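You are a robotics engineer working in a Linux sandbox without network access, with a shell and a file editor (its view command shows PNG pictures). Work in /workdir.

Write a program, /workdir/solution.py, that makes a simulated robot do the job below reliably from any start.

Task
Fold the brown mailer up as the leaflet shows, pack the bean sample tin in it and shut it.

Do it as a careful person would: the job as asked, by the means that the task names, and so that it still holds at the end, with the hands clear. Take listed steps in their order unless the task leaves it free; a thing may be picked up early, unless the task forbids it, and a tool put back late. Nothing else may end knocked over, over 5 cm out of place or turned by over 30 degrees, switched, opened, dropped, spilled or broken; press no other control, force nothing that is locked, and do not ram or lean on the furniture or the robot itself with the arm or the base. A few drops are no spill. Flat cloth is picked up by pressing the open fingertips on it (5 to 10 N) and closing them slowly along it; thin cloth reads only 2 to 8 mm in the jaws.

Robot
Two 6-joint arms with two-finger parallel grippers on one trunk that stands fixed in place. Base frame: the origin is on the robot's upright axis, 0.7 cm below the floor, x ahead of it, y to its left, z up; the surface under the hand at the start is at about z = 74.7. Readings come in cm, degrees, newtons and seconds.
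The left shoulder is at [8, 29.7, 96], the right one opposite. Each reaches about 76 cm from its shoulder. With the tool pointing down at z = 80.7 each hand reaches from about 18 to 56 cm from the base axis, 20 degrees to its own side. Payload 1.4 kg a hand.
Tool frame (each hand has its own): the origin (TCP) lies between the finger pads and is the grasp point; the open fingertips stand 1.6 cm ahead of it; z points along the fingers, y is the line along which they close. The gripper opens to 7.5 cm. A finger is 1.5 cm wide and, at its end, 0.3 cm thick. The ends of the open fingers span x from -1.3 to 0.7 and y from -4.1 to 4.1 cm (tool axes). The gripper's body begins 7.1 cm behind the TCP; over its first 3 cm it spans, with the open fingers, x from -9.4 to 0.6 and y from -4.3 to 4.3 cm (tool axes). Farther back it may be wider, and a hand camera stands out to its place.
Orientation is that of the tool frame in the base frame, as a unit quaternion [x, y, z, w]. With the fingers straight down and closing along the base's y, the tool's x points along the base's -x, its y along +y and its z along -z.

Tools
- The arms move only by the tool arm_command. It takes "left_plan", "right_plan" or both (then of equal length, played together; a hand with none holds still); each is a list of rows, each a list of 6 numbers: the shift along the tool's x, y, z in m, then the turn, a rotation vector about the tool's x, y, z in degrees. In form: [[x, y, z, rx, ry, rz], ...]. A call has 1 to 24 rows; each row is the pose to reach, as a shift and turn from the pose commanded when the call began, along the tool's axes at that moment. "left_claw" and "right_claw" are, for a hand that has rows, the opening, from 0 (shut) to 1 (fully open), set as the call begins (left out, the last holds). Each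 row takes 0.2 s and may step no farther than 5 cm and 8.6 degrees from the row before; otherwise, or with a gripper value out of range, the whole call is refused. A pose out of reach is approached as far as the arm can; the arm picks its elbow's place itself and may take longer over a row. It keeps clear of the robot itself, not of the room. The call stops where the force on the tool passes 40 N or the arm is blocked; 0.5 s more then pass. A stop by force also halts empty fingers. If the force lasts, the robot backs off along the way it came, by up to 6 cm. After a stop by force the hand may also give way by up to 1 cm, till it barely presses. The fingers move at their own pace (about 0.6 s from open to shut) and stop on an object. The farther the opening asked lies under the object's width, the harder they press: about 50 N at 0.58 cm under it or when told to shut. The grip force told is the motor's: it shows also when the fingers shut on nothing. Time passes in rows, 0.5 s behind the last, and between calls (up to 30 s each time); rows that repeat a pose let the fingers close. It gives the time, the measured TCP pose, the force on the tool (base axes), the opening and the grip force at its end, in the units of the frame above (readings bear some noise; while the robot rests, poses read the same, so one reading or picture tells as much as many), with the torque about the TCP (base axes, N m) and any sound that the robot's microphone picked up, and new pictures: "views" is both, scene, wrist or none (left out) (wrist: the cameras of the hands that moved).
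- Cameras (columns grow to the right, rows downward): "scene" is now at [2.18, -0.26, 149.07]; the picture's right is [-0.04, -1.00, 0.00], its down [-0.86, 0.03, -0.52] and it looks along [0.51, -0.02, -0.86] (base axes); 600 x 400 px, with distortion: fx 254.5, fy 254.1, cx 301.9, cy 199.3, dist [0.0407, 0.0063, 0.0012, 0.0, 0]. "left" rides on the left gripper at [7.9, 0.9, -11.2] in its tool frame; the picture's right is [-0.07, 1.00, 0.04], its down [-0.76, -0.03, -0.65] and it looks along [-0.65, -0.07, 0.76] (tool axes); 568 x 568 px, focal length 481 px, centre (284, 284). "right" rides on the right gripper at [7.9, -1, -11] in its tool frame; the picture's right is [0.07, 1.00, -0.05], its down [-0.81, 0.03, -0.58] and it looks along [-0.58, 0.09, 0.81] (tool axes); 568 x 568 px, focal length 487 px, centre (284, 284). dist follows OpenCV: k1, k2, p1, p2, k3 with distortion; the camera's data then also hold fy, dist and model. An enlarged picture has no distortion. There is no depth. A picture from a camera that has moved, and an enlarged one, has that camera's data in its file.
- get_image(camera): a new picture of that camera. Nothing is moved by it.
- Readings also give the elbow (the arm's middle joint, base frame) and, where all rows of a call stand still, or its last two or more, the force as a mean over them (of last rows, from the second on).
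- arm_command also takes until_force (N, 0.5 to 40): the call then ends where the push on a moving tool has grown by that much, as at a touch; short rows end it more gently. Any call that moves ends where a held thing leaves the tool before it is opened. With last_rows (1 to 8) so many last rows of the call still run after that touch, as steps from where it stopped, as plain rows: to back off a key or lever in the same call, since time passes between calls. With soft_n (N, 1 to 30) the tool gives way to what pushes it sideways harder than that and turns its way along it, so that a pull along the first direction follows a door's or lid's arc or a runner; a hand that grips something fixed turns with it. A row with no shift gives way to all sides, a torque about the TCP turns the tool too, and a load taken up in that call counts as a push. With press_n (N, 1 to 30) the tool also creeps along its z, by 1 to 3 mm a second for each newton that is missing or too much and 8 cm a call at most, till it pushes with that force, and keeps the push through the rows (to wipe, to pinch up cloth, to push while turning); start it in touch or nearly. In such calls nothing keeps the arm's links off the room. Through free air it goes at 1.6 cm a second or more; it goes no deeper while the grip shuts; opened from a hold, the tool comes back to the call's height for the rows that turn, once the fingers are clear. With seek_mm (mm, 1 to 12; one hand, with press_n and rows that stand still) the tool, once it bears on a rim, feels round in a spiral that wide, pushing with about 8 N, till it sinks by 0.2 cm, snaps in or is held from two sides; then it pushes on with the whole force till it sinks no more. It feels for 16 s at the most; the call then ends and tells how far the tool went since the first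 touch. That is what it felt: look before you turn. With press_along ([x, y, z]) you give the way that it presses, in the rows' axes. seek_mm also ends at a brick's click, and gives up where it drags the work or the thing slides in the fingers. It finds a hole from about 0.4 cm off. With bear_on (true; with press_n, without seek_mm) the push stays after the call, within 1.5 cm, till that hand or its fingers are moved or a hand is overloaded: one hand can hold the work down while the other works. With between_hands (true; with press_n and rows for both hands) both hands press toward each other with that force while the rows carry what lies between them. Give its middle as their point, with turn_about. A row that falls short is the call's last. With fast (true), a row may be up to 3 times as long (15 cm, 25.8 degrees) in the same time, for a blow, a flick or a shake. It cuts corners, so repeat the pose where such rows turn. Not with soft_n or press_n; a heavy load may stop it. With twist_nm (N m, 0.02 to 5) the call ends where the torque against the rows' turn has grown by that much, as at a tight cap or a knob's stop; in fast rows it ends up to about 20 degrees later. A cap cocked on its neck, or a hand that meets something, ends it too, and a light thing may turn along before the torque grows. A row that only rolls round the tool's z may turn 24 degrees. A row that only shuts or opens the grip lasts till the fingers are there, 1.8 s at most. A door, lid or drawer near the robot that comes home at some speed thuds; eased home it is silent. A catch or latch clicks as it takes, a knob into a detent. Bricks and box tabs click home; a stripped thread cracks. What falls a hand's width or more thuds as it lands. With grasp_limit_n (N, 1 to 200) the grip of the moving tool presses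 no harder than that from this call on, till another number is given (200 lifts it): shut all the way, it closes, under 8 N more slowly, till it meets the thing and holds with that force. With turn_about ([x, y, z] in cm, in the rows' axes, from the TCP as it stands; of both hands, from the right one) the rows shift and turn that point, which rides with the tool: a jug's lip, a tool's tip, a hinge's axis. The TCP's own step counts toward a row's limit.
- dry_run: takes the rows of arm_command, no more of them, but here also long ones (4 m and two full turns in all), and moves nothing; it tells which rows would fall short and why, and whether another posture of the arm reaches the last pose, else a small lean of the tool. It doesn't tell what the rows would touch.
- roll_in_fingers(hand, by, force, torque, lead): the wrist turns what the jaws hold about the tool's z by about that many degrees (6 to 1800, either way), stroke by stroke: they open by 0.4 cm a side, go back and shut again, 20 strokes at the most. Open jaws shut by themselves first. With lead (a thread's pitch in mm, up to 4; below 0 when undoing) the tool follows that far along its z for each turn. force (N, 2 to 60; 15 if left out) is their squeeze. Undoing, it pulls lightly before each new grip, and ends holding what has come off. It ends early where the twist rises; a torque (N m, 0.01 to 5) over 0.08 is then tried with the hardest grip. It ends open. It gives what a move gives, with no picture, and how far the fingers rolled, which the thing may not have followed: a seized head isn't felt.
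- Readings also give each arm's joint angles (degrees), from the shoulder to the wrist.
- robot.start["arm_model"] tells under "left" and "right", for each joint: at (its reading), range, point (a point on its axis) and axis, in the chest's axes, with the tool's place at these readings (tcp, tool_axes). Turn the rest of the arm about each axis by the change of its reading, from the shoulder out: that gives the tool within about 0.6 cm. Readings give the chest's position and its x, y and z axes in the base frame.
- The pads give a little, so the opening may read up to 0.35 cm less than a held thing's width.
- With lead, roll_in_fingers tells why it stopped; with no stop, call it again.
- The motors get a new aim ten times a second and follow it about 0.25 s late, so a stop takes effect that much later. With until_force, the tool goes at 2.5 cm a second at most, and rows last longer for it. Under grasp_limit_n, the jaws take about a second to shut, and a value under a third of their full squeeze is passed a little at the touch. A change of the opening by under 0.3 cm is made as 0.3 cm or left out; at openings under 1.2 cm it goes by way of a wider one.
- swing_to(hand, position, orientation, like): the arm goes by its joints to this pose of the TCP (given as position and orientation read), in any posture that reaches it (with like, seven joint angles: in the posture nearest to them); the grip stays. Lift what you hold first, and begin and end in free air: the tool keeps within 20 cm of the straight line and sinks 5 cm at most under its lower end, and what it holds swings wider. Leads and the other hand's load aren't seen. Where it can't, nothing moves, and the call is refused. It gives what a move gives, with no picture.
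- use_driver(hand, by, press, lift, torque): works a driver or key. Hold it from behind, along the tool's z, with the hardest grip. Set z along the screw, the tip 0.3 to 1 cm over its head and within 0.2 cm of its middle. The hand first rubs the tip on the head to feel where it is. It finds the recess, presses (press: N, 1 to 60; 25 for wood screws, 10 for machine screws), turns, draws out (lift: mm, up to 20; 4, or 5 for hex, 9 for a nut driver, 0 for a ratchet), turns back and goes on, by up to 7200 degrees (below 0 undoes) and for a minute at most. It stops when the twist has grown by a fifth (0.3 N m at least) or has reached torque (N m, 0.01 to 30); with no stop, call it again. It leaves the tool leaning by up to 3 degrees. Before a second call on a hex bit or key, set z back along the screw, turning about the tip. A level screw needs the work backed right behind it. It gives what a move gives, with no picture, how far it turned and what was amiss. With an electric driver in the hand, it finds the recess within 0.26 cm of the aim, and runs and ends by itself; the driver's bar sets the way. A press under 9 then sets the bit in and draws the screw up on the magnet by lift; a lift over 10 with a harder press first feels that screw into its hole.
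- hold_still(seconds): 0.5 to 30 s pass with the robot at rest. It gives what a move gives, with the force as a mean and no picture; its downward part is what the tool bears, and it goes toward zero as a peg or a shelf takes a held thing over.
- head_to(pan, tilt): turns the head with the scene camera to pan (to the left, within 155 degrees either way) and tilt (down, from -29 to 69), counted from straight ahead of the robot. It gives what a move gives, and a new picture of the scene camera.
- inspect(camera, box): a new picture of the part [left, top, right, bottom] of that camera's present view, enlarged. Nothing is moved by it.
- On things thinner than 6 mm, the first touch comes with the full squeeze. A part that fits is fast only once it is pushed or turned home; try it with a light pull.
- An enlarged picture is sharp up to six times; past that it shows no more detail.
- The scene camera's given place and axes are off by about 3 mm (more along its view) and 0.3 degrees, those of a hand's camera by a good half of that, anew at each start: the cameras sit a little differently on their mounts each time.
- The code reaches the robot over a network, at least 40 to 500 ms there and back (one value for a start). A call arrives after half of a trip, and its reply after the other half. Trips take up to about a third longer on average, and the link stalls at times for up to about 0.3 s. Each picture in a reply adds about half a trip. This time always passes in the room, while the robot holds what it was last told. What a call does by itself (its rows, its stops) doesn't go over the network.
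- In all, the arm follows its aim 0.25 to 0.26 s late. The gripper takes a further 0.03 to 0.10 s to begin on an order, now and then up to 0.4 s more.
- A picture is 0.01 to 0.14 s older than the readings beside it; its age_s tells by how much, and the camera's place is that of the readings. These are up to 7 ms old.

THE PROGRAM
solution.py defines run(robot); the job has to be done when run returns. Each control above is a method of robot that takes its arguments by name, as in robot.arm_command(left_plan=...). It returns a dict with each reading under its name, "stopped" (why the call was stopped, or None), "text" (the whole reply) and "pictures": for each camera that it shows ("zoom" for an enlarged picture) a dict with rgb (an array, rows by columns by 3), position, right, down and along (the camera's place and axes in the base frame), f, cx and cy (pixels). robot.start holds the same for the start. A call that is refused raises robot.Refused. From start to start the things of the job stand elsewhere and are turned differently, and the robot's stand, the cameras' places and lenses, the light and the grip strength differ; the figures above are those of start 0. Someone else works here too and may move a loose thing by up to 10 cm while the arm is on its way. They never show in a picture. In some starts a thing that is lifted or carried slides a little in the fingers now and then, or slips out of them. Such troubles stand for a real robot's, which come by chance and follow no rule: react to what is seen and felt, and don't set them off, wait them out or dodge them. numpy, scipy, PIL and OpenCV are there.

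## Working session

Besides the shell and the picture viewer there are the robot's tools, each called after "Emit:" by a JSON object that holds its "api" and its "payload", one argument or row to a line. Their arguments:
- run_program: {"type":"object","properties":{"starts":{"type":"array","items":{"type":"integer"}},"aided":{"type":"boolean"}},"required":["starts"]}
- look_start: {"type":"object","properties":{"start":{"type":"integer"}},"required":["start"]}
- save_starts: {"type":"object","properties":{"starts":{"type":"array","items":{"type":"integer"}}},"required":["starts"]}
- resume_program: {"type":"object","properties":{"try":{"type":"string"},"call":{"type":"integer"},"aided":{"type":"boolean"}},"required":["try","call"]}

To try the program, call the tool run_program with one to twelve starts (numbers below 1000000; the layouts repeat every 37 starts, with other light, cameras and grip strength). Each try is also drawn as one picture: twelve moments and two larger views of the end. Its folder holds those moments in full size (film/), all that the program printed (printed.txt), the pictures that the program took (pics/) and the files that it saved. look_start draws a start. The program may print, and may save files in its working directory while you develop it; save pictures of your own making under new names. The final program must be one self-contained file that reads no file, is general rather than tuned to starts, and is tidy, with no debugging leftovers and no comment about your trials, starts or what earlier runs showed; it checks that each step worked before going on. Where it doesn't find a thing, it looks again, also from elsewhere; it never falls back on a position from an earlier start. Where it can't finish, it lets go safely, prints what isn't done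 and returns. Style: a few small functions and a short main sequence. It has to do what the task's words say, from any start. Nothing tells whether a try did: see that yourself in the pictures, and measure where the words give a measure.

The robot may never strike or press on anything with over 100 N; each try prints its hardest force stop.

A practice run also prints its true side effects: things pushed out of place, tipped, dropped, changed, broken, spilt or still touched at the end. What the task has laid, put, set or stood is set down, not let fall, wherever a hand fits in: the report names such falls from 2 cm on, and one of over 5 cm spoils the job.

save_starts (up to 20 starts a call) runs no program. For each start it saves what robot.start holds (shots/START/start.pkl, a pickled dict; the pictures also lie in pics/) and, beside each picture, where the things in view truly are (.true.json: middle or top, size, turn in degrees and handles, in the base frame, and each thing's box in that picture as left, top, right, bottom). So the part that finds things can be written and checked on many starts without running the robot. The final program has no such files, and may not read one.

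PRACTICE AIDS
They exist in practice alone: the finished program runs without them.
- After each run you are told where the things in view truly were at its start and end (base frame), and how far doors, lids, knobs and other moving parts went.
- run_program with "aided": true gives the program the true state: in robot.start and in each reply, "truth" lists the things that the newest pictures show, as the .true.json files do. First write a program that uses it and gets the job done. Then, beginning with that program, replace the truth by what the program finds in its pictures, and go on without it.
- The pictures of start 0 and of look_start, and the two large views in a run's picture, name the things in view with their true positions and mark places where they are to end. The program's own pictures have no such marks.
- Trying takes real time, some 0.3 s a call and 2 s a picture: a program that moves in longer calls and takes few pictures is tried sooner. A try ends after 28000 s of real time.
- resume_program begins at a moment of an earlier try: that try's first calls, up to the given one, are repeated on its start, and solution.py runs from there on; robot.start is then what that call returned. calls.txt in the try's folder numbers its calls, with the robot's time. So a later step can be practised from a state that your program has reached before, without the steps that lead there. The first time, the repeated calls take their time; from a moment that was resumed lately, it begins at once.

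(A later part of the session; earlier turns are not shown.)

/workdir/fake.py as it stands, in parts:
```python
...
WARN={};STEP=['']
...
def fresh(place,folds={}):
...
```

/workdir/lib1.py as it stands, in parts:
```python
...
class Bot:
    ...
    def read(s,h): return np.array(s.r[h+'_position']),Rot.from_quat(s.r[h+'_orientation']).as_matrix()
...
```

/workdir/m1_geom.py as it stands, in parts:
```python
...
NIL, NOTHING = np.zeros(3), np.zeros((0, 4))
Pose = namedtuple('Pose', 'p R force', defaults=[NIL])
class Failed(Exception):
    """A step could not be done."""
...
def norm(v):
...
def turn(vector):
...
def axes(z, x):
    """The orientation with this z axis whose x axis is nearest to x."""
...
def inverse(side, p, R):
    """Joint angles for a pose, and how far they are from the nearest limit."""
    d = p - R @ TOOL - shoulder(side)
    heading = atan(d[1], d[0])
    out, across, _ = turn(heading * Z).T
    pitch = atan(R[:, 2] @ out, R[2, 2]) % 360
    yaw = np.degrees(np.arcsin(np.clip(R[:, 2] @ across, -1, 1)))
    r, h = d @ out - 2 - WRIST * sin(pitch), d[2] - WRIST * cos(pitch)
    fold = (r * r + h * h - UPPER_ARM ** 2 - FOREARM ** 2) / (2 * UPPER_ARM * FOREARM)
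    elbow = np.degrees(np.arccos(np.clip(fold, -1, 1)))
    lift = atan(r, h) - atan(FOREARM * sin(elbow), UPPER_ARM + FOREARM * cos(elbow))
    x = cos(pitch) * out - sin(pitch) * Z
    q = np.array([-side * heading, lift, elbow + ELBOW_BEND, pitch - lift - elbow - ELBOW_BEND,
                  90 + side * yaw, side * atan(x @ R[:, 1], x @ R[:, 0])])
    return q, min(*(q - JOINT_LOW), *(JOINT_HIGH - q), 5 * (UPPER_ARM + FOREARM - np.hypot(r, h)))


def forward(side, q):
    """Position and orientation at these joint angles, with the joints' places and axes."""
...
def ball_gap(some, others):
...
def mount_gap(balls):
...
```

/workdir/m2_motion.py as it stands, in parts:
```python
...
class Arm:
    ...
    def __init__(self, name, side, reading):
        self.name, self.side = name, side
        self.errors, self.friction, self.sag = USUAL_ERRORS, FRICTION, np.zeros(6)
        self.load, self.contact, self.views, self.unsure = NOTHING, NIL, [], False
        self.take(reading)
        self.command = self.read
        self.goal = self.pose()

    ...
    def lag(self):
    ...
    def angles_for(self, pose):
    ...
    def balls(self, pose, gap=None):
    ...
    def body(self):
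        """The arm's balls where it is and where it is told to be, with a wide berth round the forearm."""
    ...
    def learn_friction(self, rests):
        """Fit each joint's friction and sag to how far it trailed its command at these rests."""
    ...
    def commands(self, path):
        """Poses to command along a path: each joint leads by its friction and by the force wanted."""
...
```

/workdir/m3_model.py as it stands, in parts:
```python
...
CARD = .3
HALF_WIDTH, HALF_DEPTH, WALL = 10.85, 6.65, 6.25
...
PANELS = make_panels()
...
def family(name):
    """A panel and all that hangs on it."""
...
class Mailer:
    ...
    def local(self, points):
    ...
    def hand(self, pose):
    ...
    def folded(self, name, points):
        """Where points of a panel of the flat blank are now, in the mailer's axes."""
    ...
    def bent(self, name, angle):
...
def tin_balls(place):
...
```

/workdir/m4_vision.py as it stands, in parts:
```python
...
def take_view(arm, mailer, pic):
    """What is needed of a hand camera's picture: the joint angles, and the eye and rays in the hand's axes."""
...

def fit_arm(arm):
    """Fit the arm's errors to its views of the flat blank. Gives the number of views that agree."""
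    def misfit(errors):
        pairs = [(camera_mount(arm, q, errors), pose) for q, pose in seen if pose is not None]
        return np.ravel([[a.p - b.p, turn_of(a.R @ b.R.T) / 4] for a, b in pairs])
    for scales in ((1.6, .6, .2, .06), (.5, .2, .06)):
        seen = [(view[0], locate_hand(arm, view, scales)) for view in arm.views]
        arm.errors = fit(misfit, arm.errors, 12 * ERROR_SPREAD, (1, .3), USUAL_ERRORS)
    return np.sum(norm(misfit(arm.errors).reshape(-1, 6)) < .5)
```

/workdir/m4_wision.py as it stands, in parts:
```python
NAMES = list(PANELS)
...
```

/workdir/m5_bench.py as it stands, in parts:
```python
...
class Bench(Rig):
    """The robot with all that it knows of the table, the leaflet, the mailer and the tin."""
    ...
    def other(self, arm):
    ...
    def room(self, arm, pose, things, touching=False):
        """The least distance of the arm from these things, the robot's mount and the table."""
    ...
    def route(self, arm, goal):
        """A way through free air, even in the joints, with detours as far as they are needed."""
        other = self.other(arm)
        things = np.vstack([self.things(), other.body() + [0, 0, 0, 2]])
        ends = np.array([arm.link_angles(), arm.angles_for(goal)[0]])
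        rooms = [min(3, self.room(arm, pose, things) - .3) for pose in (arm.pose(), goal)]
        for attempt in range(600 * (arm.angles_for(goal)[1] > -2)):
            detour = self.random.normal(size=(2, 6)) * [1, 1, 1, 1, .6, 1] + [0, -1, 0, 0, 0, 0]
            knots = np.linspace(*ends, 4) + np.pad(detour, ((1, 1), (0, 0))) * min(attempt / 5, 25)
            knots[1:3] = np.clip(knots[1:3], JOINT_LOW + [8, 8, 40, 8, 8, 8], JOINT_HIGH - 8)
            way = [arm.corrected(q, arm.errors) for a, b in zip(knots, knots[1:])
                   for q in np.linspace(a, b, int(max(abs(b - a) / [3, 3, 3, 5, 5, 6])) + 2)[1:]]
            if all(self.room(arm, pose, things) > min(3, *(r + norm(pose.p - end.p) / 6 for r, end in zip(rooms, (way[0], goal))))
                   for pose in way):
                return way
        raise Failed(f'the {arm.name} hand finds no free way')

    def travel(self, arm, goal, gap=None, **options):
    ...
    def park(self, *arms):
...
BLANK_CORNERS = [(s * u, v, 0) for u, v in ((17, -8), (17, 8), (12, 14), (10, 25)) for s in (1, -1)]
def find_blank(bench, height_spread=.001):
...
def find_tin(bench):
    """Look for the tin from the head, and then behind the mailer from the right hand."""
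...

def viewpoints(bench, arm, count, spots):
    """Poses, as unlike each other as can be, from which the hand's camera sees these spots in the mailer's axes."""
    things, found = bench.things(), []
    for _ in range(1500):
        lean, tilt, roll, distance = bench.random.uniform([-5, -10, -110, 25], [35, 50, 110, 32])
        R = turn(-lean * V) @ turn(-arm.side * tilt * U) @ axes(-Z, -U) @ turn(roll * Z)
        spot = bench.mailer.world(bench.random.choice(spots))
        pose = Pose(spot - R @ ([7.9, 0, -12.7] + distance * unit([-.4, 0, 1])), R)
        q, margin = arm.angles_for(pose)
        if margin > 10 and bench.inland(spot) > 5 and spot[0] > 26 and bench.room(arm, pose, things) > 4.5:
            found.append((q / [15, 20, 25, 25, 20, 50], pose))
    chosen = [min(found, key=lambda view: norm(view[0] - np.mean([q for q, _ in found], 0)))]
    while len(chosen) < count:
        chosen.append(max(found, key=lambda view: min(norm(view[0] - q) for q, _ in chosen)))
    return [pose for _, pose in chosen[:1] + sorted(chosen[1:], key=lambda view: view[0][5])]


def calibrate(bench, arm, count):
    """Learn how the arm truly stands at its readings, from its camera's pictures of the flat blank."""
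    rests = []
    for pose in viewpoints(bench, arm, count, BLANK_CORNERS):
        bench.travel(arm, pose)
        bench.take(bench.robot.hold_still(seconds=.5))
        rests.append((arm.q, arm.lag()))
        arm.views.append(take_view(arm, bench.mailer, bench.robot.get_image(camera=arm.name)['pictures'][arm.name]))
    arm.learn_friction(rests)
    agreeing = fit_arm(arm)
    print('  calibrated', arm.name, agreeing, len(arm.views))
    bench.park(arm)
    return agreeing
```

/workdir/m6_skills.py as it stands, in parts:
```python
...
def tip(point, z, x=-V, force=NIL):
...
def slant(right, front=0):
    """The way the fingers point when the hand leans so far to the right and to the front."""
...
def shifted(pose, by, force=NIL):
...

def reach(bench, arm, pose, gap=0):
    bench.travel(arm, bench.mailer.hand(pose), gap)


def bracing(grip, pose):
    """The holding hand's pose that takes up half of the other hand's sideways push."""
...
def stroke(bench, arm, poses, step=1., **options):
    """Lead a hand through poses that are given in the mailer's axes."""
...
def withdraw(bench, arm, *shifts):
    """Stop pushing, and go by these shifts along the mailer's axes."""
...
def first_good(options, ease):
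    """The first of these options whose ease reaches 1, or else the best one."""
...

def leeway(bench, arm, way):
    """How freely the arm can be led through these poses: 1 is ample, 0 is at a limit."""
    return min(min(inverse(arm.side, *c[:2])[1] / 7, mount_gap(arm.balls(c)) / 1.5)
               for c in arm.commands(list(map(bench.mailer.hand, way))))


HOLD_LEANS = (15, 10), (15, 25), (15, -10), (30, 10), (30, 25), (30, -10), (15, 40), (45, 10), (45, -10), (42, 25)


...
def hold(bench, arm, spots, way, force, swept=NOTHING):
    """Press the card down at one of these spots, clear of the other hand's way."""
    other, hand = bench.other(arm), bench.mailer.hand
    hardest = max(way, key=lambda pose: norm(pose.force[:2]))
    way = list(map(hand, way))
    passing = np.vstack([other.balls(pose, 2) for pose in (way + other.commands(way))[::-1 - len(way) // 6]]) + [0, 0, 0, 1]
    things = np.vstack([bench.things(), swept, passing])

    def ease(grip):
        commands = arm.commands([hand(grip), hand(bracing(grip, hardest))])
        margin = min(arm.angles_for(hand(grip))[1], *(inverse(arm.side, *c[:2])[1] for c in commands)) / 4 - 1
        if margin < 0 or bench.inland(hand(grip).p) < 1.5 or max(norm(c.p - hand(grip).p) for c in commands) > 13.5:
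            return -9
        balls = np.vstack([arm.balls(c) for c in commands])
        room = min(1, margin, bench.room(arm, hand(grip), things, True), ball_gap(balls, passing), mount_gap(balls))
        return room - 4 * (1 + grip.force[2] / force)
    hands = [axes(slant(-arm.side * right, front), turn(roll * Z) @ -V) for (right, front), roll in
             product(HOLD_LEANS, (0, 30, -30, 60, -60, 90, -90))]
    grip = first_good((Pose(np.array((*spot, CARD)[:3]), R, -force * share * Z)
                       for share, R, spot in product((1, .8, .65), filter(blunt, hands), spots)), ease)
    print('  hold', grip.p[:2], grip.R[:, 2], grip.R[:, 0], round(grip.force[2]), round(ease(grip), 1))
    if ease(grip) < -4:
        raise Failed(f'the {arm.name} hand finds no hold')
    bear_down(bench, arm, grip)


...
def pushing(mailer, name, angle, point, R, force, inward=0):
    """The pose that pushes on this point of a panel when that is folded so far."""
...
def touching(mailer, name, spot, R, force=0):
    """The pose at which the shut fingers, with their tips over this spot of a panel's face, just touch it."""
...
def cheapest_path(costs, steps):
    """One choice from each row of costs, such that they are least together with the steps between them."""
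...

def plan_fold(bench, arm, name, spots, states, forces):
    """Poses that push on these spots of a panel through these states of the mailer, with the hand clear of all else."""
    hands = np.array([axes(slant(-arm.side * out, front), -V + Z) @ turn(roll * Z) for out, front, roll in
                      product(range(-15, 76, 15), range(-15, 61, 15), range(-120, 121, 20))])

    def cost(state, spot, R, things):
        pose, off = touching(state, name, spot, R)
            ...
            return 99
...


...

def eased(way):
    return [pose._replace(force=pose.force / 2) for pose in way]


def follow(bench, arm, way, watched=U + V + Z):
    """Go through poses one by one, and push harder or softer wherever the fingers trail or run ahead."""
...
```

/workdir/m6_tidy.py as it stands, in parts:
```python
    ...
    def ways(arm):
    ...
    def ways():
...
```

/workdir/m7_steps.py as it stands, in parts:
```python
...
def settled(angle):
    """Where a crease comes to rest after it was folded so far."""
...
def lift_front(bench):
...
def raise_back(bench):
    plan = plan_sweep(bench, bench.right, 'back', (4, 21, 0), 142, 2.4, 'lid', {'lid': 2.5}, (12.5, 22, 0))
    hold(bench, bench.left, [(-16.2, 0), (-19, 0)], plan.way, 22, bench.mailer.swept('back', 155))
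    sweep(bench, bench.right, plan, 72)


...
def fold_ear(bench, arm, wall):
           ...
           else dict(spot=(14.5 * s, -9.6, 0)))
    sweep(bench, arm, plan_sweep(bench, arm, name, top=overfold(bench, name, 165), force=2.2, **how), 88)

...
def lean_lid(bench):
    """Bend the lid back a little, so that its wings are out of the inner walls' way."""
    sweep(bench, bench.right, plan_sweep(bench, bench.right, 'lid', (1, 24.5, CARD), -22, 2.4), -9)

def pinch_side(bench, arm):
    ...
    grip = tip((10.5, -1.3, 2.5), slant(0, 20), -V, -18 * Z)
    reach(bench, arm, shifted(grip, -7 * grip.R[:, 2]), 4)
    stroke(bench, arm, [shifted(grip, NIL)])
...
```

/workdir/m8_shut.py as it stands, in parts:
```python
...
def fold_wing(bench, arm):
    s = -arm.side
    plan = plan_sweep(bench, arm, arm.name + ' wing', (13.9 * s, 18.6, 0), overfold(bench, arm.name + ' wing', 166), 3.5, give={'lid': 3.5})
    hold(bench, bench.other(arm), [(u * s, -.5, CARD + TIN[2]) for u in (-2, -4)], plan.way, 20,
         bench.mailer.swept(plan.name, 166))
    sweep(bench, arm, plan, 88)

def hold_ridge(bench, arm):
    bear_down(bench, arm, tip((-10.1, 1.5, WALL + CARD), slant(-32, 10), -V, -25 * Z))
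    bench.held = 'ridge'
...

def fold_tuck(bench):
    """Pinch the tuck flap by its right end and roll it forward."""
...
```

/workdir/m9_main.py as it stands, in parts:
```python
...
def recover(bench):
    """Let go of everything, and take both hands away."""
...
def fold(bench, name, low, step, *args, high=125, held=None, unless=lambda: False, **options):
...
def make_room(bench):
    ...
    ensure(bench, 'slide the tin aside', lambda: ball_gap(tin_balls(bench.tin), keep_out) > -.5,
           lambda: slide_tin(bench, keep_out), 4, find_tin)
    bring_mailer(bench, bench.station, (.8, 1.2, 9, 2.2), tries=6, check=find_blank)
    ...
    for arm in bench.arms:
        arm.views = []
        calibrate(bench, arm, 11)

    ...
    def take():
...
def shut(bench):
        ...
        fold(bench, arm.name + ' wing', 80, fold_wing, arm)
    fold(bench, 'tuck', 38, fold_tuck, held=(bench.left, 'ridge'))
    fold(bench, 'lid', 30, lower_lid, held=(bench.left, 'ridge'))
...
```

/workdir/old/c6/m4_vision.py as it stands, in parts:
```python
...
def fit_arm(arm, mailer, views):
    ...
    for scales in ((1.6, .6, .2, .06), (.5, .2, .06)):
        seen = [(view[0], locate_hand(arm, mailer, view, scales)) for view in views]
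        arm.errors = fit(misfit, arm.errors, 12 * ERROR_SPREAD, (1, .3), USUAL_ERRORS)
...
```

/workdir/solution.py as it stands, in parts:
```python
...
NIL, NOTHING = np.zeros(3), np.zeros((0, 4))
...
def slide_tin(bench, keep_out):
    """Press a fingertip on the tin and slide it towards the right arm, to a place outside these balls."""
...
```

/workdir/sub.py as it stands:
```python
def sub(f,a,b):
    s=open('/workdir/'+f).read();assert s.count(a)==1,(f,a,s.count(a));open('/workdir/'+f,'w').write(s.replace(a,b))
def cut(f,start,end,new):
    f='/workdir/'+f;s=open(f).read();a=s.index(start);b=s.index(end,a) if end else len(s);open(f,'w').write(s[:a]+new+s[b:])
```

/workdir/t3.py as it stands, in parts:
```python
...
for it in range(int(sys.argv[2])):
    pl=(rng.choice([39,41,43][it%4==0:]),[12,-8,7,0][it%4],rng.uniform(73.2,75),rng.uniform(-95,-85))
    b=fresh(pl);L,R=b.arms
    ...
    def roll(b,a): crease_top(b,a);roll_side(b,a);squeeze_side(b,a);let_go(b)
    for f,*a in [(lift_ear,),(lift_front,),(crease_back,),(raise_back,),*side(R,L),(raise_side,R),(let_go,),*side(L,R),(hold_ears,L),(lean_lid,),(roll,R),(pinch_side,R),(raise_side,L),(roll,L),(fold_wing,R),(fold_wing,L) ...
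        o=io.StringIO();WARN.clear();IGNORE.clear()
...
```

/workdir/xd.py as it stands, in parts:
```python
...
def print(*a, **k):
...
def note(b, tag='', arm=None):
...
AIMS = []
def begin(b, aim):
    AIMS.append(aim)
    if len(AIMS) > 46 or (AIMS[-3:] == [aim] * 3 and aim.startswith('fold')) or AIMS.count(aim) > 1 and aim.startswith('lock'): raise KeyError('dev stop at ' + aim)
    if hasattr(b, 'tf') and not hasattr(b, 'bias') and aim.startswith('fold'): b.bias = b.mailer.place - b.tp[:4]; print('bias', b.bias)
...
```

```bash
cd /workdir && cat > e.py <<'E'
from sub import *
sub('m5_bench.py','''            if all(self.room(arm, pose, things) > min(3, *(r + norm(pose.p - end.p) / 6 for r, end in zip(rooms, (way[0], goal))))
                   for pose in way):
''','''            if all(arm.angles_for(pose)[1] > -8 and self.room(arm, pose, things) >
                   min(3, *(r + norm(pose.p - end.p) / 6 for r, end in zip(rooms, (way[0], goal)))) for pose in way):
''')
E
python3 e.py; W=150 ./ft 096 13; W=150 ./ft 094 13 | head -30; cat > /tmp/e5.py <<'E'
exec(open('/workdir/fake.py').read())
def pinch(b,arm,pose,t): stroke(b,arm,[pose],gap=.8*t)
_route=Bench.route
def route(b,arm,goal):
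    o=b.other(arm);B=arm.balls(goal);q,m=arm.angles_for(goal);O=o.body();G=cdist(B[:,:3],O[:,:3])-B[:,3:]-O[:,3]
    if q[0]>-50: print('   goal',arm.name[0],q.round(),int(m),'other %.1f'%G.min(),*np.unravel_index(G.argmin(),G.shape),'card %.1f'%ball_gap(B,b.mailer.balls()),'mount %.1f'%mount_gap(B))
    return _route(b,arm,goal)
Bench.route=route
for pl in ((41,12,74.5,-89),(41,-8,73.5,-87),(43,7,74.3,-87),(40,1,74.1,-90)):
    print('==',pl)
    for f,fo in ((fold_tuck,{}),(lower_lid,dict(lid=-5,tuck=51)),(tuck_in,dict(lid=46,tuck=51)),(press_lid,dict(lid=72,tuck=99))):
        b=fresh(pl,{n:90 for n in NAMES if n not in('base','lid','tuck')});b.mailer.folds.update(fo);WARN.clear()
        with __import__('contextlib').redirect_stdout(None):
            if f is not press_lid: hold_ridge(b,b.left)
        print(f.__name__)
        try: f(b);b.park(b.right)
        except Failed as e: print('   FAIL',e)
        if WARN: print('  ',WARN)
E
python3 /tmp/e5.py | sed 's/\. / /g;s/  */ /g'
```

```text
from 094_start13/c608 .09236067977498162
## 608 tuck 0s
## 608 hold the ridge 0s
 611 ridge l tip [-10.3 .8 6] err [-.2 -.7 -.6] m63 
 LOOK 0 moved [0 0 .1] RbackE=90 
 618 pinched .21 r tip [6.8 7.2 22] err [0 0 -.1] m19 
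 620 top r tip [6.9 6.2 19.1] err [.1 .1 -.1] m4 back=87 lid=-6 tuck=96 
 LOOK 1 moved [0 0 0] back=89 lid=-1 tuck=50 Ltop=93 
## 626 lid 74s
 plan lid [4.3 2.9 .4 .3 .3 .2 .1 .1 .2] [(60, 0, 0), (30, 0, -40), (15, 0, -40)]
 639 top r tip [-1 -4.8 7.9] err [0 .1 -.1] m39 back=91 lid=82 Linner=86 
 LOOK 2 moved [0 0 .3] lid=46 
## 643 tuck 146s
 654 in r tip [-3.1 -5.6 5.8] err [.4 .6 .5] m59 back=89 lid=74 tuck=109 
 LOOK 3 moved [0 0 0] lid=70 tuck=100 
## 661 lid 218s
 664 pressed r tip [.2 -3.7 6] err [.2 -.2 -.6] m28 back=91 lid=91 tuck=88 
 LOOK 4 moved [0 0 .2] 
## 668 done 237s
from 093_start13/c529 .1399999999999877
## 531 pack the tin 319s
 tin [50 -32.3 74.1 88.3] [50 -32.3 74.1 90]
 542 put 5.46 r tip [-.7 -.6 1.3] err [.3 -.6 -.3] m50 
 LOOK 0 moved [0 0 -.3] 
## 549 right wing 367s
 plan right wing [1.2 .8 .4 .4 .3 .2 .2 .2 .2 .1 .1 .1 .4 2.2] [(60, 0, -40), (60, 0, -40), (30, 60, -100)]
 hold [-2 -.5] [.5 .2 -.9] [-.7 -.5 -.5] -20 1.0
 LIMIT right [-4.2 69.6 34.2 87.3 27.4 -11.6]
 571 top r tip [5.9 7 12.2] err [.2 .2 -.1] m38 back=88 lid=-13 Rwing=161 
 LOOK 1 moved [0 0 .2] back=89 lid=-8 Rwing=90 
## 579 left wing 473s
 plan left wing [1.1 .8 .5 .4 .3 .2 .2 .2 .1 .1 .1 0 .3 2.2] [(60, 0, 40), (60, 0, 40), (45, 60, 80)]
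 hold [2 -.5] [-.2 .4 -.9] [.4 -.8 -.5] -20 1.0
 600 top l tip [-5.7 7.1 12.2] err [-.1 .2 -0] m27 back=87 Lwing=168 
 LOOK 2 moved [0 0 -.2] back=89 lid=-2 Lwing=94 
## 608 lid 584s
 611 ridge l tip [-10.7 .3 5.9] err [-.1 -.7 -.6] m57 
 plan lid [5 3.1 .8 .4 .3 .2 .1 .1 .9] [(60, 0, 20), (45, 0, -20), (30, -15, -20)]
 623 top r tip [-.8 -5 7.5] err [.2 -.1 -0] m34 back=91 lid=85 
 LIMIT right [17.3 58.3 38.6 87.9 42.8 19.8]
 LOOK 3 moved [-.1 0 0] lid=48 
## 630 tuck 667s
 633 ridge l tip [-10.9 .2 6] err [-.3 -.8 -.6] m57 
 plan tuck [.6 .5 .3 .1 0 .2 1.8 2.9 3.6 .4 .1 1 3.4] [(0, 30, -80), (0, 30, -80), (0, 60, 100)]
 >> right hand : row 18 (row 18: the arm would meet the other arm; short by .5 cm and 1
Trying to tuck: the right hand was stopped on its way
 LOOK 4 moved [0 0 0] 
## 642 tuck 712s
 645 ridge l tip [-10.9 .2 5.8] err [-.3 -.8 -.8] m57 
== (41, 12, 74.5, -89)
fold_tuck
 goal r [ 19 30 85 24 27 -46.] 24 other 22.2 0 94 card 3.1 mount 22.0
 {('', 'l:left wing'): (-0.3, 79)}
lower_lid
 plan lid [99 4.8 1.7 0.5 0.4 0.3 0.3 0.3 0.3] [(60, 0, 0), (45, 0, -20), (45, 0, -20)]
 FAIL the right hand has no room at the lid
tuck_in
 goal r [ 66 43 64 44 110 -34.] 24 other -1.3 47 89 card 1.6 mount 11.6
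 {('', 'r:tuck'): (-1.9, 101)}
press_lid
 goal r [53 74 14 89 94 6.] -25 other 22.0 45 41 card -0.3 mount 7.8
 FAIL the right hand finds no free way
== (41, -8, 73.5, -87)
fold_tuck
 goal r [ -6 47 56 102 22 -116.] -13 other 23.5 0 29 card 3.1 mount 19.4
 FAIL the right hand finds no free way
lower_lid
 plan lid [5.1 3.2 1 0.4 0.3 0.3 0.2 0.2 0.2] [(75, 0, 20), (30, 0, -20), (30, 0, -20)]
 goal r [-2 86 14 98 16 46.] -9 other 17.6 13 32 card 3.3 mount 12.7
 FAIL the right hand finds no free way
tuck_in
 goal r [ 51 3 124 21 101 -49.] 51 other 4.3 32 46 card 1.6 mount 10.8
 {('', 'r:tuck'): (-1.9, 101)}
press_lid
 goal r [ 36 36 83 57 93 -12.] 30 other 30.6 41 41 card 1.9 mount 14.9
== (43, 7, 74.3, -87)
fold_tuck
 goal r [ 13 37 71 47 22 -64.] 20 other 22.8 0 94 card 3.1 mount 20.9
 {('', 'l:left wing'): (-0.3, 79)}
lower_lid
 plan lid [99 5.1 5.6 2.4 0.5 0.3 0.2 0.2 0.2] [(75, 0, -120), (45, 0, -120), (45, -15, -120)]
 FAIL the right hand has no room at the lid
tuck_in
 goal r [ 61 32 83 34 107 -41.] 45 other 1.6 47 90 card 1.6 mount 12.9
 {('', 'r:tuck'): (-1.9, 101)}
press_lid
 goal r [48 73 14 90 94 -0.] -11 other 25.5 44 41 card 0.8 mount 8.9
 FAIL the right hand finds no free way
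== (40, 1, 74.1, -90)
fold_tuck
 goal r [ 5 27 86 53 21 -75.] 18 other 23.3 0 94 card 3.1 mount 22.5
 {('', 'LIMr4'): (0.0, 76), ('', 'l:left wing'): (-0.3, 79)}
lower_lid
 plan lid [4.6 2.5 0.9 0.4 0.3 0.2 0.2 0.1 0.1] [(60, 0, 20), (60, -15, 0), (30, -15, 0)]
 goal r [ 9 56 56 52 31 79.] 17 other 17.5 13 32 card 4.7 mount 17.6
 {('', 'r:lid'): (-1.8, 85), ('', 'r:right wing'): (-1.3, 85), ('', 'r:tuck'): (-2.2, 85)}
tuck_in
 goal r [ 61 19 102 29 108 -38.] 58 other 2.5 25 93 card 1.6 mount 10.6
 {('', 'r:tuck'): (-1.9, 101)}
press_lid
 goal r [46 50 57 69 94 0.] 18 other 25.9 44 41 card 1.9 mount 14.0
```

```bash
cd /workdir && cat > e.py <<'E'
from sub import *
cut('m6_skills.py','def leeway','HOLD_LEANS','''def leeway(bench, arm, way):
    """How freely the arm can be led through these poses: 1 is ample, 0 is at a limit."""
    things, way = np.vstack([bench.fence, bench.other(arm).body()]), list(map(bench.mailer.hand, way))
    return min(min(arm.angles_for(pose)[1] / 9, inverse(arm.side, *command[:2])[1] / 7, mount_gap(arm.balls(command)) / 1.5,
                   ball_gap(arm.balls(command), things) / 1.5) for pose, command in zip(way, arm.commands(way)))


''')
sub('m6_skills.py','def reach(','''def backed(pose, by=7):
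    return shifted(pose, -by * pose.R[:, 2])


def reach(''')
cut('m6_skills.py','def plan_fold','def eased','''def plan_fold(bench, arm, name, spots, states, doors):
    """Hands' orientations for pushing on these spots of a panel through these states of the mailer.

    They keep clear of all else, and in the states numbered by doors the hand can be drawn back."""
    hands = np.array([axes(slant(-arm.side * out, front), -V + Z) @ turn(roll * Z) for out, front, roll in
                      product(range(-15, 76, 15), range(-15, 61, 15), range(-120, 121, 20))])

    def strain(pose, things, least):
        margin = arm.angles_for(pose)[1]
        return 99 if margin < least else max(0, 12 + least - margin) / 5 + 2 * max(0, 2 - bench.room(arm, pose, things, True))

    def cost(k, R, things):
        pose, off = touching(states[k], name, spots[k], R)
        found = 99 if off > 5 or pose.p[2] < .2 else off + strain(bench.mailer.hand(pose), things, 6)
        return found + (k in doors and found < 99 and strain(bench.mailer.hand(backed(pose)), things, 1))
    costs, fixed = [], np.vstack([bench.fence, tin_balls(bench.tin), bench.other(arm).body()])
    for k, state in enumerate(states):
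        things = np.vstack([fixed, state.balls(set(PANELS) - set(family(name)))])
        costs.append([cost(k, R, things) for R in hands])
    path = cheapest_path(np.array(costs), 4 * np.expm1(3 - np.einsum('aij,bij->ab', hands, hands)))
    print('  plan', name, np.array([row[k] for row, k in zip(costs, path)]), [(k // 78 * 15 - 15, k // 13 % 6 * 15 - 15, k % 13 * 20 - 120) for k in map(int, path[::len(path) // 2 - 1 or 1])])
    if max(row[k] for row, k in zip(costs, path)) > 15:
        raise Failed(f'the {arm.name} hand has no room at the {name}')
    return hands[path]


Sweep = namedtuple('Sweep', 'name way out rest')


def plan_sweep(bench, arm, name, spot, top, rest, force, by=None, give=None, start=None):
    """Plan to fold a crease to the top angle by a spot of its panel, or of the one named, while another gives way.

    With start, the fingers begin on that spot and slide over to the other."""
    mailer, now, start, by = bench.mailer, bench.mailer.folds[name], np.array(start or spot, float), by or name
    way, radius = np.sign(top - now), (start - PANELS[name].hinge) @ PANELS[name].out
    angles = np.linspace(now - way * (4 + 60 / radius), top, int(abs(top - now) / 14) + 3)
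    spots = start + np.clip(way * (angles - now - 10) / 55, 0, 1)[:, None] * (spot - start)
    forces = force * np.clip(way * (angles - now) / (12 + .8 * max(0, now)), 0, 1)
    states = [mailer.bent(name, angle) for angle in angles]
    for (state, spot, force), (kin, stiffness) in product(zip(states, spots, forces), (give or {}).items()):
        lever = state.folded(by, spot) - state.folded(kin, PANELS[kin].hinge)
        state.folds[kin] += np.cross(lever, force * state.ways(by)[1]) @ np.cross(*state.ways(kin)) / stiffness
    out = max(0, np.argmin(abs(angles - rest)) - 1)
    hands = plan_fold(bench, arm, by, spots, states, (0, out))
    return Sweep(name, [touching(state, by, *push)[0] for state, *push in zip(states, spots, hands, forces)], out, rest)


def sweep(bench, arm, plan):
    """Push a panel as planned, let it spring back to its rest, and draw the fingers off it."""
    name, way, out, rest = plan
    reach(bench, arm, backed(way[0]))
    stroke(bench, arm, way[:1], 1.5)
    follow(bench, arm, way[1:] + way[-1:])
    note(bench, 'top', arm)
    bench.mailer.folds[name] = rest
    stroke(bench, arm, eased(way[:out:-1]) + [backed(way[out], 0), backed(way[out])], 1.5)


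''')
sub('m7_steps.py','142, 2.4,','142, 72, 2.4,');sub('m7_steps.py','plan, 72)','plan)')
sub('m7_steps.py','force=2.2, **how), 88)','rest=90, force=2.2, **how))')
sub('m7_steps.py','-22, 2.4), -9)','-22, -9, 2.4))')
sub('m7_steps.py','shifted(grip, -7 * grip.R[:, 2]), 4)','backed(grip), 4)')
sub('m8_shut.py','166), 3.5,','166), 90, 3.5,');sub('m8_shut.py','plan, 88)','plan)')
sub('m8_shut.py','tip((-10.1, 1.5, WALL + CARD), slant(-32, 10)','tip((-10.1 * arm.side, 1.5, WALL + CARD), slant(-31 * arm.side, 10)')
cut('m8_shut.py','def fold_tuck',None,'''def fold_tuck(bench, arm):
    """Pinch the tuck flap by its end and roll it forward."""
    def pinching(lean, lid, tuck):
        state = mailer.bent('lid', lid).bent('tuck', tuck)
        return Pose(state.folded('tuck', np.array([6.8 * s, 28.7, CARD / 2])), turn((lid + tuck) * U) @ axes(slant(lean * s), s * U),
                    -np.interp(tuck - rest[1], [0, 20], [0, 2.4]) * state.ways('lid')[1])

    def rolling(lean):
        way, end = [pinching(lean, *angles) for angles in np.linspace(rest, (-10, 98), 8)], pinching(lean, -5, 52)
        return [backed(way[0], 5), *way, backed(end, 0), backed(end, 6)]
    mailer, s = bench.mailer, -arm.side
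    rest = mailer.folds['lid'], mailer.folds['tuck']
    near, *way, end, away = first_good(map(rolling, (70, 76, 82, 64)), lambda way: leeway(bench, arm, way))
    reach(bench, arm, near, 5)
    stroke(bench, arm, way[:1])
    pinch(bench, arm, way[0], CARD)
    stroke(bench, arm, way[1:] + way[-1:])
    note(bench, 'top', arm)
    mailer.folds.update(lid=-3, tuck=settled(98))
    stroke(bench, arm, [end])
    stroke(bench, arm, [end], gap=3)
    stroke(bench, arm, [away], 1.5)


def lower_lid(bench, arm):
    sweep(bench, arm, plan_sweep(bench, arm, 'lid', (0, 28.6, 0), 83, 46, 2.7, 'tuck', {'tuck': 1.5}, (-4 * arm.side, 28.6, 0)))


def tuck_in(bench, arm):
    """Push the tuck flap in under the lid, and lead it down behind the front wall."""
    def pressing(lean, lid, tuck, push, drag):
        state = mailer.bent('lid', lid).bent('tuck', tuck)
        pose = touching(state, 'tuck', (-3.5 * s, 30.3, 0), axes(slant(lean * s, 30), s * U), push)[0]
        return shifted(pose, NIL, pose.force + drag * state.ways('tuck')[0])
    mailer, s = bench.mailer, -arm.side
    rest, tuck = mailer.folds['lid'], mailer.folds['tuck']
    path = [(rest - 18, tuck, 0, 0), (rest, tuck, 0, 0), (54, tuck + 12, 2, -.8), (56, 80, 3.5, -1), (57, 95, 5.2, -.5),
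            (58, 106, 6, .5), (58, 111, 6, .7), (64, 111, 6, 1.3), (70, 110, 6, 2), (75, 108, 5.5, 2.5)]
    way = first_good(([pressing(lean, *stage) for stage in path] for lean in (18, 26, 34)), lambda way: leeway(bench, arm, way))
    reach(bench, arm, way[0])
    stroke(bench, arm, way[1:2], .6)
    follow(bench, arm, way[2:], V + Z)
    note(bench, 'in', arm)
    mailer.folds.update(lid=72, tuck=99)
    withdraw(bench, arm, 1.5 * Z - V, Z - 2 * V)


def press_lid(bench, arm):
    def pressing(out, front):
        R = axes(slant(-out * arm.side, front), -V)
        return [pushing(bench.mailer, 'lid', angle, (0, 23, 0), R, force) for angle, force in ((rest - 16, 0), (rest, 0), (90, 16))]
    rest = bench.mailer.folds['lid']
    way = first_good(starmap(pressing, product((5, 15), (10, 20))), lambda way: leeway(bench, arm, way))
    reach(bench, arm, way[0])
    stroke(bench, arm, way[1:], .5)
    note(bench, 'pressed', arm)
    bench.mailer.folds.update(lid=90, tuck=90)
    withdraw(bench, arm, 4 * Z)
''')
cut('m9_main.py',"    fold(bench, 'tuck', 38",None,'''    holder, arm = bench.arms if bench.mailer.place[1] > 0 else bench.arms[::-1]
    fold(bench, 'tuck', 38, fold_tuck, arm, held=(holder, 'ridge'))
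    fold(bench, 'lid', 30, lower_lid, arm, held=(holder, 'ridge'))
    fold(bench, 'tuck', 80, tuck_in, arm, held=(holder, 'ridge'))
    recover(bench)
    fold(bench, 'lid', 85, press_lid, holder)
''')
sub('t3.py','(hold_ridge,L),(fold_tuck,),(lower_lid,),(tuck_in,),(let_go,),(press_lid,)][:int((sys.argv+[99])[3])]','(hold_ridge,H),(fold_tuck,A),(lower_lid,A),(tuck_in,A),(let_go,),(press_lid,H)][FIRST:]')
sub('t3.py',"    print('==',","    H,A=(L,R) if pl[1]>0 else (R,L);FIRST=int((sys.argv+[0])[3])\n    if FIRST: b.mailer.folds.update({n:90 for n in NAMES if n not in ['base']+family('lid')})\n    print('==',")
E
python3 e.py; (V=lower_lid python3 t3.py 1 5 22 > /tmp/o1 2>&1 & V=lower_lid python3 t3.py 2 5 22 >/tmp/o2 2>&1; wait); cat /tmp/o1 /tmp/o2 | cut -c1-200
```

```text
== [ 41.   12.   74.9 -93.6]
lower_lid r  plan tuck [.9 .4 .3 .2 .1 .2 1.1 2.1 3.3] [(30,30,-40),(15,30,-20),(15,30,-20)] 
== [ 41.   -8.   73.5 -87. ]
fold_tuck l LIMl4 2.1@80
lower_lid l  plan tuck [.5 .4 .3 .2 .1 .2 1.1 2.7 3.3] [(15,30,20),(15,30,20),(15,30,20)] 
== [ 43.    7.   74.3 -86.9]
lower_lid r  plan tuck [.9 .4 .3 .2 .1 .1 .2 1.5 2.5] [(0,45,0),(0,45,0),(0,45,0)] 
== [ 43.    0.   74.7 -93.8]
fold_tuck l LIMl4 3.1@80
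lower_lid l  plan tuck [.4 .3 .2 .1 .1 .1 .1 1.5 2.3] [(15,30,40),(0,30,0),(0,45,0)] 
== [ 41.   12.   74.5 -89. ]
lower_lid r  plan tuck [.9 .4 .3 .2 .1 .2 1.1 2.3 3.3] [(30,30,-40),(15,30,-20),(15,30,-20)] 
== [ 43.   12.   73.7 -86.9]
lower_lid r  plan tuck [.7 .5 .4 .3 .2 .2 .5 1.5 2.1] [(30,30,-20),(30,30,-20),(30,45,-60)] 
== [ 39.  -8.  74. -86.]
fold_tuck l LIMl4 0.9@80
lower_lid l  plan tuck [.5 .4 .3 .2 .1 .2 1.3 3 3.6] [(15,30,20),(15,30,20),(15,30,20)] 
== [ 39.    7.   74.8 -85.4]
lower_lid r  plan tuck [.4 .3 .2 .1 .1 .3 1.1 2.9 3.6] [(15,30,-40),(0,30,0),(0,30,0)] 
== [ 39.    0.   74.  -89.1]
fold_tuck l LIMl4 0.0@80
lower_lid l  plan tuck [.4 .3 .2 .1 .1 .3 2.1 2.9 3.6] [(0,30,0),(0,30,0),(0,15,0)] 
== [ 41.   12.   74.6 -88.9]
lower_lid r  plan tuck [.6 .4 .3 .2 .1 .2 1.1 2.2 3.3] [(15,30,0),(15,30,-20),(15,30,-20)] 
```

```bash
cd /workdir && sed -i 's/\[12,-8,7,0\]/[11,-8,7,0]/' t3.py; (python3 t3.py 1 6 > /tmp/o1 2>&1 & python3 t3.py 2 6 >/tmp/o2 2>&1; wait); cat /tmp/o1 /tmp/o2 | cut -c1-200; grep -n '' m7_steps.py | sed -n '82p;84p;87,90p;99p'
```

```text
== [ 41.   11.   74.9 -93.6]
crease_back  LIMl4 0.0@82
fold_ear l ARMS 0.3@119
== [ 41.   -8.   73.5 -87. ]
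crease_back  LIMlfar 1.6@82 LIMrfar 0.0@87 MOUNT 1.2@90
hold_ears l LIMl6 2.9@136
lean_lid  LIMl6 3.8@146
roll r LIMl6 2.8@0
fold_tuck l LIMl4 2.1@80
== [ 43.    7.   74.3 -86.9]
crease_back  LIMl4 3.1@84
== [ 43.    0.   74.7 -93.8]
crease_back  LIMlfar -0.0@84 LIMrfar 2.5@87
fold_tuck l the left hand finds no free way 0@0
let_go  'NoneType' object has no attribute 'R' 0@0
== [ 41.   11.   74.5 -89. ]
crease_back  LIMrfar 2.6@87 LIMl3 3.8@61 LIMl4 0.0@84
== [ 43.   -8.   73.9 -94.8]
crease_back  LIMlfar 0.0@82 the left hand strayed from its way 0@0
raise_back  the right hand has no room at the lid 0@0
fold_ear r the right hand has no room at the right back ear 0@0
raise_side r 'NoneType' object has no attribute 'pose' 0@0
let_go  'NoneType' object has no attribute 'R' 0@0
== [ 43.   11.   73.7 -86.9]
lift_front  the right hand finds no hold 0@0
crease_back  LIMl3 0.4@61 LIMl4 0.0@84
== [ 39.  -8.  74. -86.]
crease_back  LIMrfar 0.0@87 LIMr4 -0.0@88
hold_ears l LIMl6 3.7@136
roll r LIMl6 3.9@0
fold_tuck l LIMl4 0.9@80
== [ 39.    7.   74.8 -85.4]
lift_front  MOUNT 1.1@19
crease_back  LIMrfar 0.0@87
fold_wing l LIMr4 -133.4@53
== [ 39.    0.   74.  -89.1]
fold_tuck l LIMl5 3.8@77 LIMl4 0.0@80
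== [ 41.   11.   74.6 -88.9]
crease_back  LIMrfar 2.3@85 LIMl3 0.0@61
fold_ear l ARMS 0.6@119
== [ 39.   -8.   73.7 -91.8]
82:    follow(bench, arm, way[1:])
84:    stroke(bench, arm, [shifted(pose, NIL) for pose in way[:2:-1]], 2)
87:    withdraw(bench, bench.right, 8 * Z + 6 * U)
88:    bench.park(bench.right)
89:    stroke(bench, arm, [shifted(pose, NIL) for pose in way[2::-1]], 2)
90:    stroke(bench, arm, [shifted(front_grip(arm, angle, lean), NIL, -8 * Z) for angle in (60, 75, 90, 75, 60)])
99:    sweep(bench, bench.right, plan)
```

```bash
cd /workdir && cat > e.py <<'E'
from sub import *
sub('m1_geom.py','np.hypot(r, h)))','np.hypot(r, h)), 5 * (d @ out - 8))')
sub('m9_main.py','bench.mailer.place[1] > 0','bench.mailer.local(6 * U)[0] > 0')
sub('m8_shut.py','''    def rolling(lean):
        way, end = [pinching(lean, *angles) for angles in np.linspace(rest, (-10, 98), 8)], pinching(lean, -5, 52)
''','''    def rolling(ahead, lean):
        way = [pinching(lean, *angles) for angles in np.linspace((rest[0] + ahead, rest[1]), (-10, 98), 8)]
        end = pinching(lean, -5, 52)
''')
sub('m8_shut.py','map(rolling, (70, 76, 82, 64))','starmap(rolling, product((0, 5), (70, 76, 64, 82, 58)))')
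E
python3 e.py; cat > /tmp/e6.py <<'E'
exec(open('/workdir/fake.py').read())
for pl in ((42.8,10.2,73.3,-88),(42,9,73.3,-90),(41.8,11.2,74.5,-88)):
    b=fresh(pl,{'left front ear':30});arm=b.right;hand=b.mailer.hand
    try: lift_front(b)
    except Failed as e: print(e)
    for lean in HOLD_LEANS:
      o=[]
      for f in (24,19,15.6):
        g=Pose(np.array([2,0,.3]),axes(slant(*lean),-V),-f*Z)
        c=arm.commands([hand(g),hand(bracing(g,Pose(0,0,np.array([0,6.3,3]))))])
        o.append('%5.1f %3d'%(max(norm(x.p-hand(g).p) for x in c),min(inverse(-1,*x[:2])[1] for x in c)))
      print(lean,int(arm.angles_for(hand(g))[1]),o)
E
python3 /tmp/e6.py
```

```text
  hold [2. 0.] [-0.5 -0.2 -0.9] [ 0.9 -0.1 -0.5] -19 0.2
(15, 10) 25 [' 17.8  30', ' 15.0  29', ' 13.1  28']
(15, 25) 50 [' 21.8  55', ' 18.4  56', ' 16.0  55']
(15, -10) -11 [' 14.4   0', ' 12.2   0', ' 10.7   0']
(30, 10) 44 [' 20.6  51', ' 17.3  50', ' 15.0  49']
(30, 25) 69 [' 24.8  58', ' 20.8  60', ' 18.0  62']
(30, -10) 4 [' 15.9   6', ' 13.1   5', ' 11.2   5']
(15, 40) 68 [' 24.8  59', ' 20.8  61', ' 18.0  62']
(45, 10) 57 [' 22.1  52', ' 18.4  53', ' 15.8  55']
(45, -10) 17 [' 17.7  20', ' 14.6  19', ' 12.4  19']
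(42, 25) 63 [' 26.1  57', ' 21.8  59', ' 18.8  60']
  hold [2. 0.] [-0.3 -0.2 -1. ] [-0.8 -0.5  0.3] -19 0.2
(15, 10) 33 [' 17.5  38', ' 14.8  37', ' 12.9  36']
(15, 25) 57 [' 21.3  58', ' 18.0  60', ' 15.7  61']
(15, -10) -3 [' 13.3   0', ' 11.0   0', '  9.5   0']
(30, 10) 53 [' 20.3  55', ' 17.1  57', ' 14.8  58']
(30, 25) 69 [' 24.4  61', ' 20.5  63', ' 17.8  63']
(30, -10) 13 [' 15.6  16', ' 12.9  16', ' 11.1  15']
(15, 40) 66 [' 24.1  61', ' 20.2  63', ' 17.5  64']
(45, 10) 58 [' 21.8  55', ' 18.1  56', ' 15.6  58']
(45, -10) 27 [' 17.4  31', ' 14.3  30', ' 12.2  29']
(42, 25) 60 [' 25.8  54', ' 21.6  55', ' 18.6  56']
  hold [2. 0.] [-0.3 -0.2 -1. ] [-0.8 -0.5  0.3] -19 0.2
(15, 10) 25 [' 17.6  30', ' 14.8  29', ' 12.9  28']
(15, 25) 49 [' 21.5  53', ' 18.1  55', ' 15.8  54']
(15, -10) -11 [' 14.2   0', ' 12.0   0', ' 10.5   0']
(30, 10) 45 [' 20.6  52', ' 17.2  51', ' 14.9  50']
(30, 25) 69 [' 24.7  60', ' 20.7  62', ' 17.9  64']
(30, -10) 6 [' 15.8   8', ' 13.0   7', ' 11.1   7']
(15, 40) 66 [' 24.5  61', ' 20.5  63', ' 17.7  64']
(45, 10) 58 [' 22.2  54', ' 18.4  56', ' 15.9  57']
(45, -10) 20 [' 17.7  23', ' 14.6  23', ' 12.4  22']
(42, 25) 64 [' 26.2  58', ' 21.9  59', ' 18.8  60']
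```

```bash
cd /workdir && cat > e.py <<'E'
from sub import *
sub('m6_skills.py','(15, -10), (30, 10), (30, 25), (30, -10), (15, 40),','(15, -10), (22, 0), (30, 10), (30, 25), (30, -10), (36, -3), (15, 40),')
sub('m6_skills.py','(1, .8, .65)','(1, .85, .72, .6)')
cut('m5_bench.py','def calibrate',None,'''def calibrate(bench, arm, count):
    """Learn how the arm truly stands at its readings, from its camera's pictures of the flat blank."""
    for _ in range(3):
        rests, views, mailer = [], [], bench.mailer
        for pose in viewpoints(bench, arm, count, BLANK_CORNERS):
            bench.travel(arm, pose)
            bench.take(bench.robot.hold_still(seconds=.5))
            rests.append((arm.q, arm.lag()))
            views.append(take_view(arm, mailer, bench.robot.get_image(camera=arm.name)['pictures'][arm.name]))
        bench.park(arm)
        arm.learn_friction(rests)
        find_blank(bench)
        print('  calibrated', arm.name, bench.mailer.place - mailer.place)
        if max(abs(bench.mailer.place - mailer.place)) < .4 and fit_arm(arm, views) > count / 2:
            return
    raise Failed(f'the {arm.name} arm could not be calibrated')
''')
sub('m4_vision.py','def fit_arm(arm):','def fit_arm(arm, views):');sub('m4_vision.py','in arm.views]','in views]')
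sub('m2_motion.py','self.load, self.contact, self.views, self.unsure = NOTHING, NIL, [], False','self.load, self.contact, self.unsure = NOTHING, NIL, False')
sub('m9_main.py','        arm.views = []\n','')
sub('m9_main.py','lambda: slide_tin(bench, keep_out), 4, find_tin)','lambda: slide_tin(bench, keep_out), 4, find_both)')
sub('m5_bench.py','def viewpoints','''def find_both(bench):
    find_blank(bench)
    find_tin(bench)


def viewpoints''')
sub('xd.py','len(AIMS) > 46','len(AIMS) > 60')
sub('xd.py',"aim.startswith('fold')) or","aim.startswith(('fold', 'raise'))) or")
E
python3 e.py; grep -n 'learn_friction' -A9 m2_motion.py | head -12; ./mk x6.py; python3 -c "import ast;ast.parse(open('solution.py').read())"
```

```text
60:    def learn_friction(self, rests):
61-        """Fit each joint's friction and sag to how far it trailed its command at these rests."""
62-        bands = np.array([self.dead_band(q) * np.sign(lag) * (abs(lag) > .4 * self.dead_band(q)) for q, lag in rests])
63-        lags = np.array([lag for _, lag in rests]) * (bands != 0)
64-        terms = [np.column_stack([band, band != 0]) for band in bands.T]
65-        scale, bias = np.transpose([np.linalg.solve(A.T @ A + np.eye(2), A.T @ extra)
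66-                                    for A, extra in zip(terms, (lags - bands).T)])
67-        self.friction, self.sag = self.friction * (1 + scale), self.sag - bias
68-
69-    def strain(self, q, force):
```

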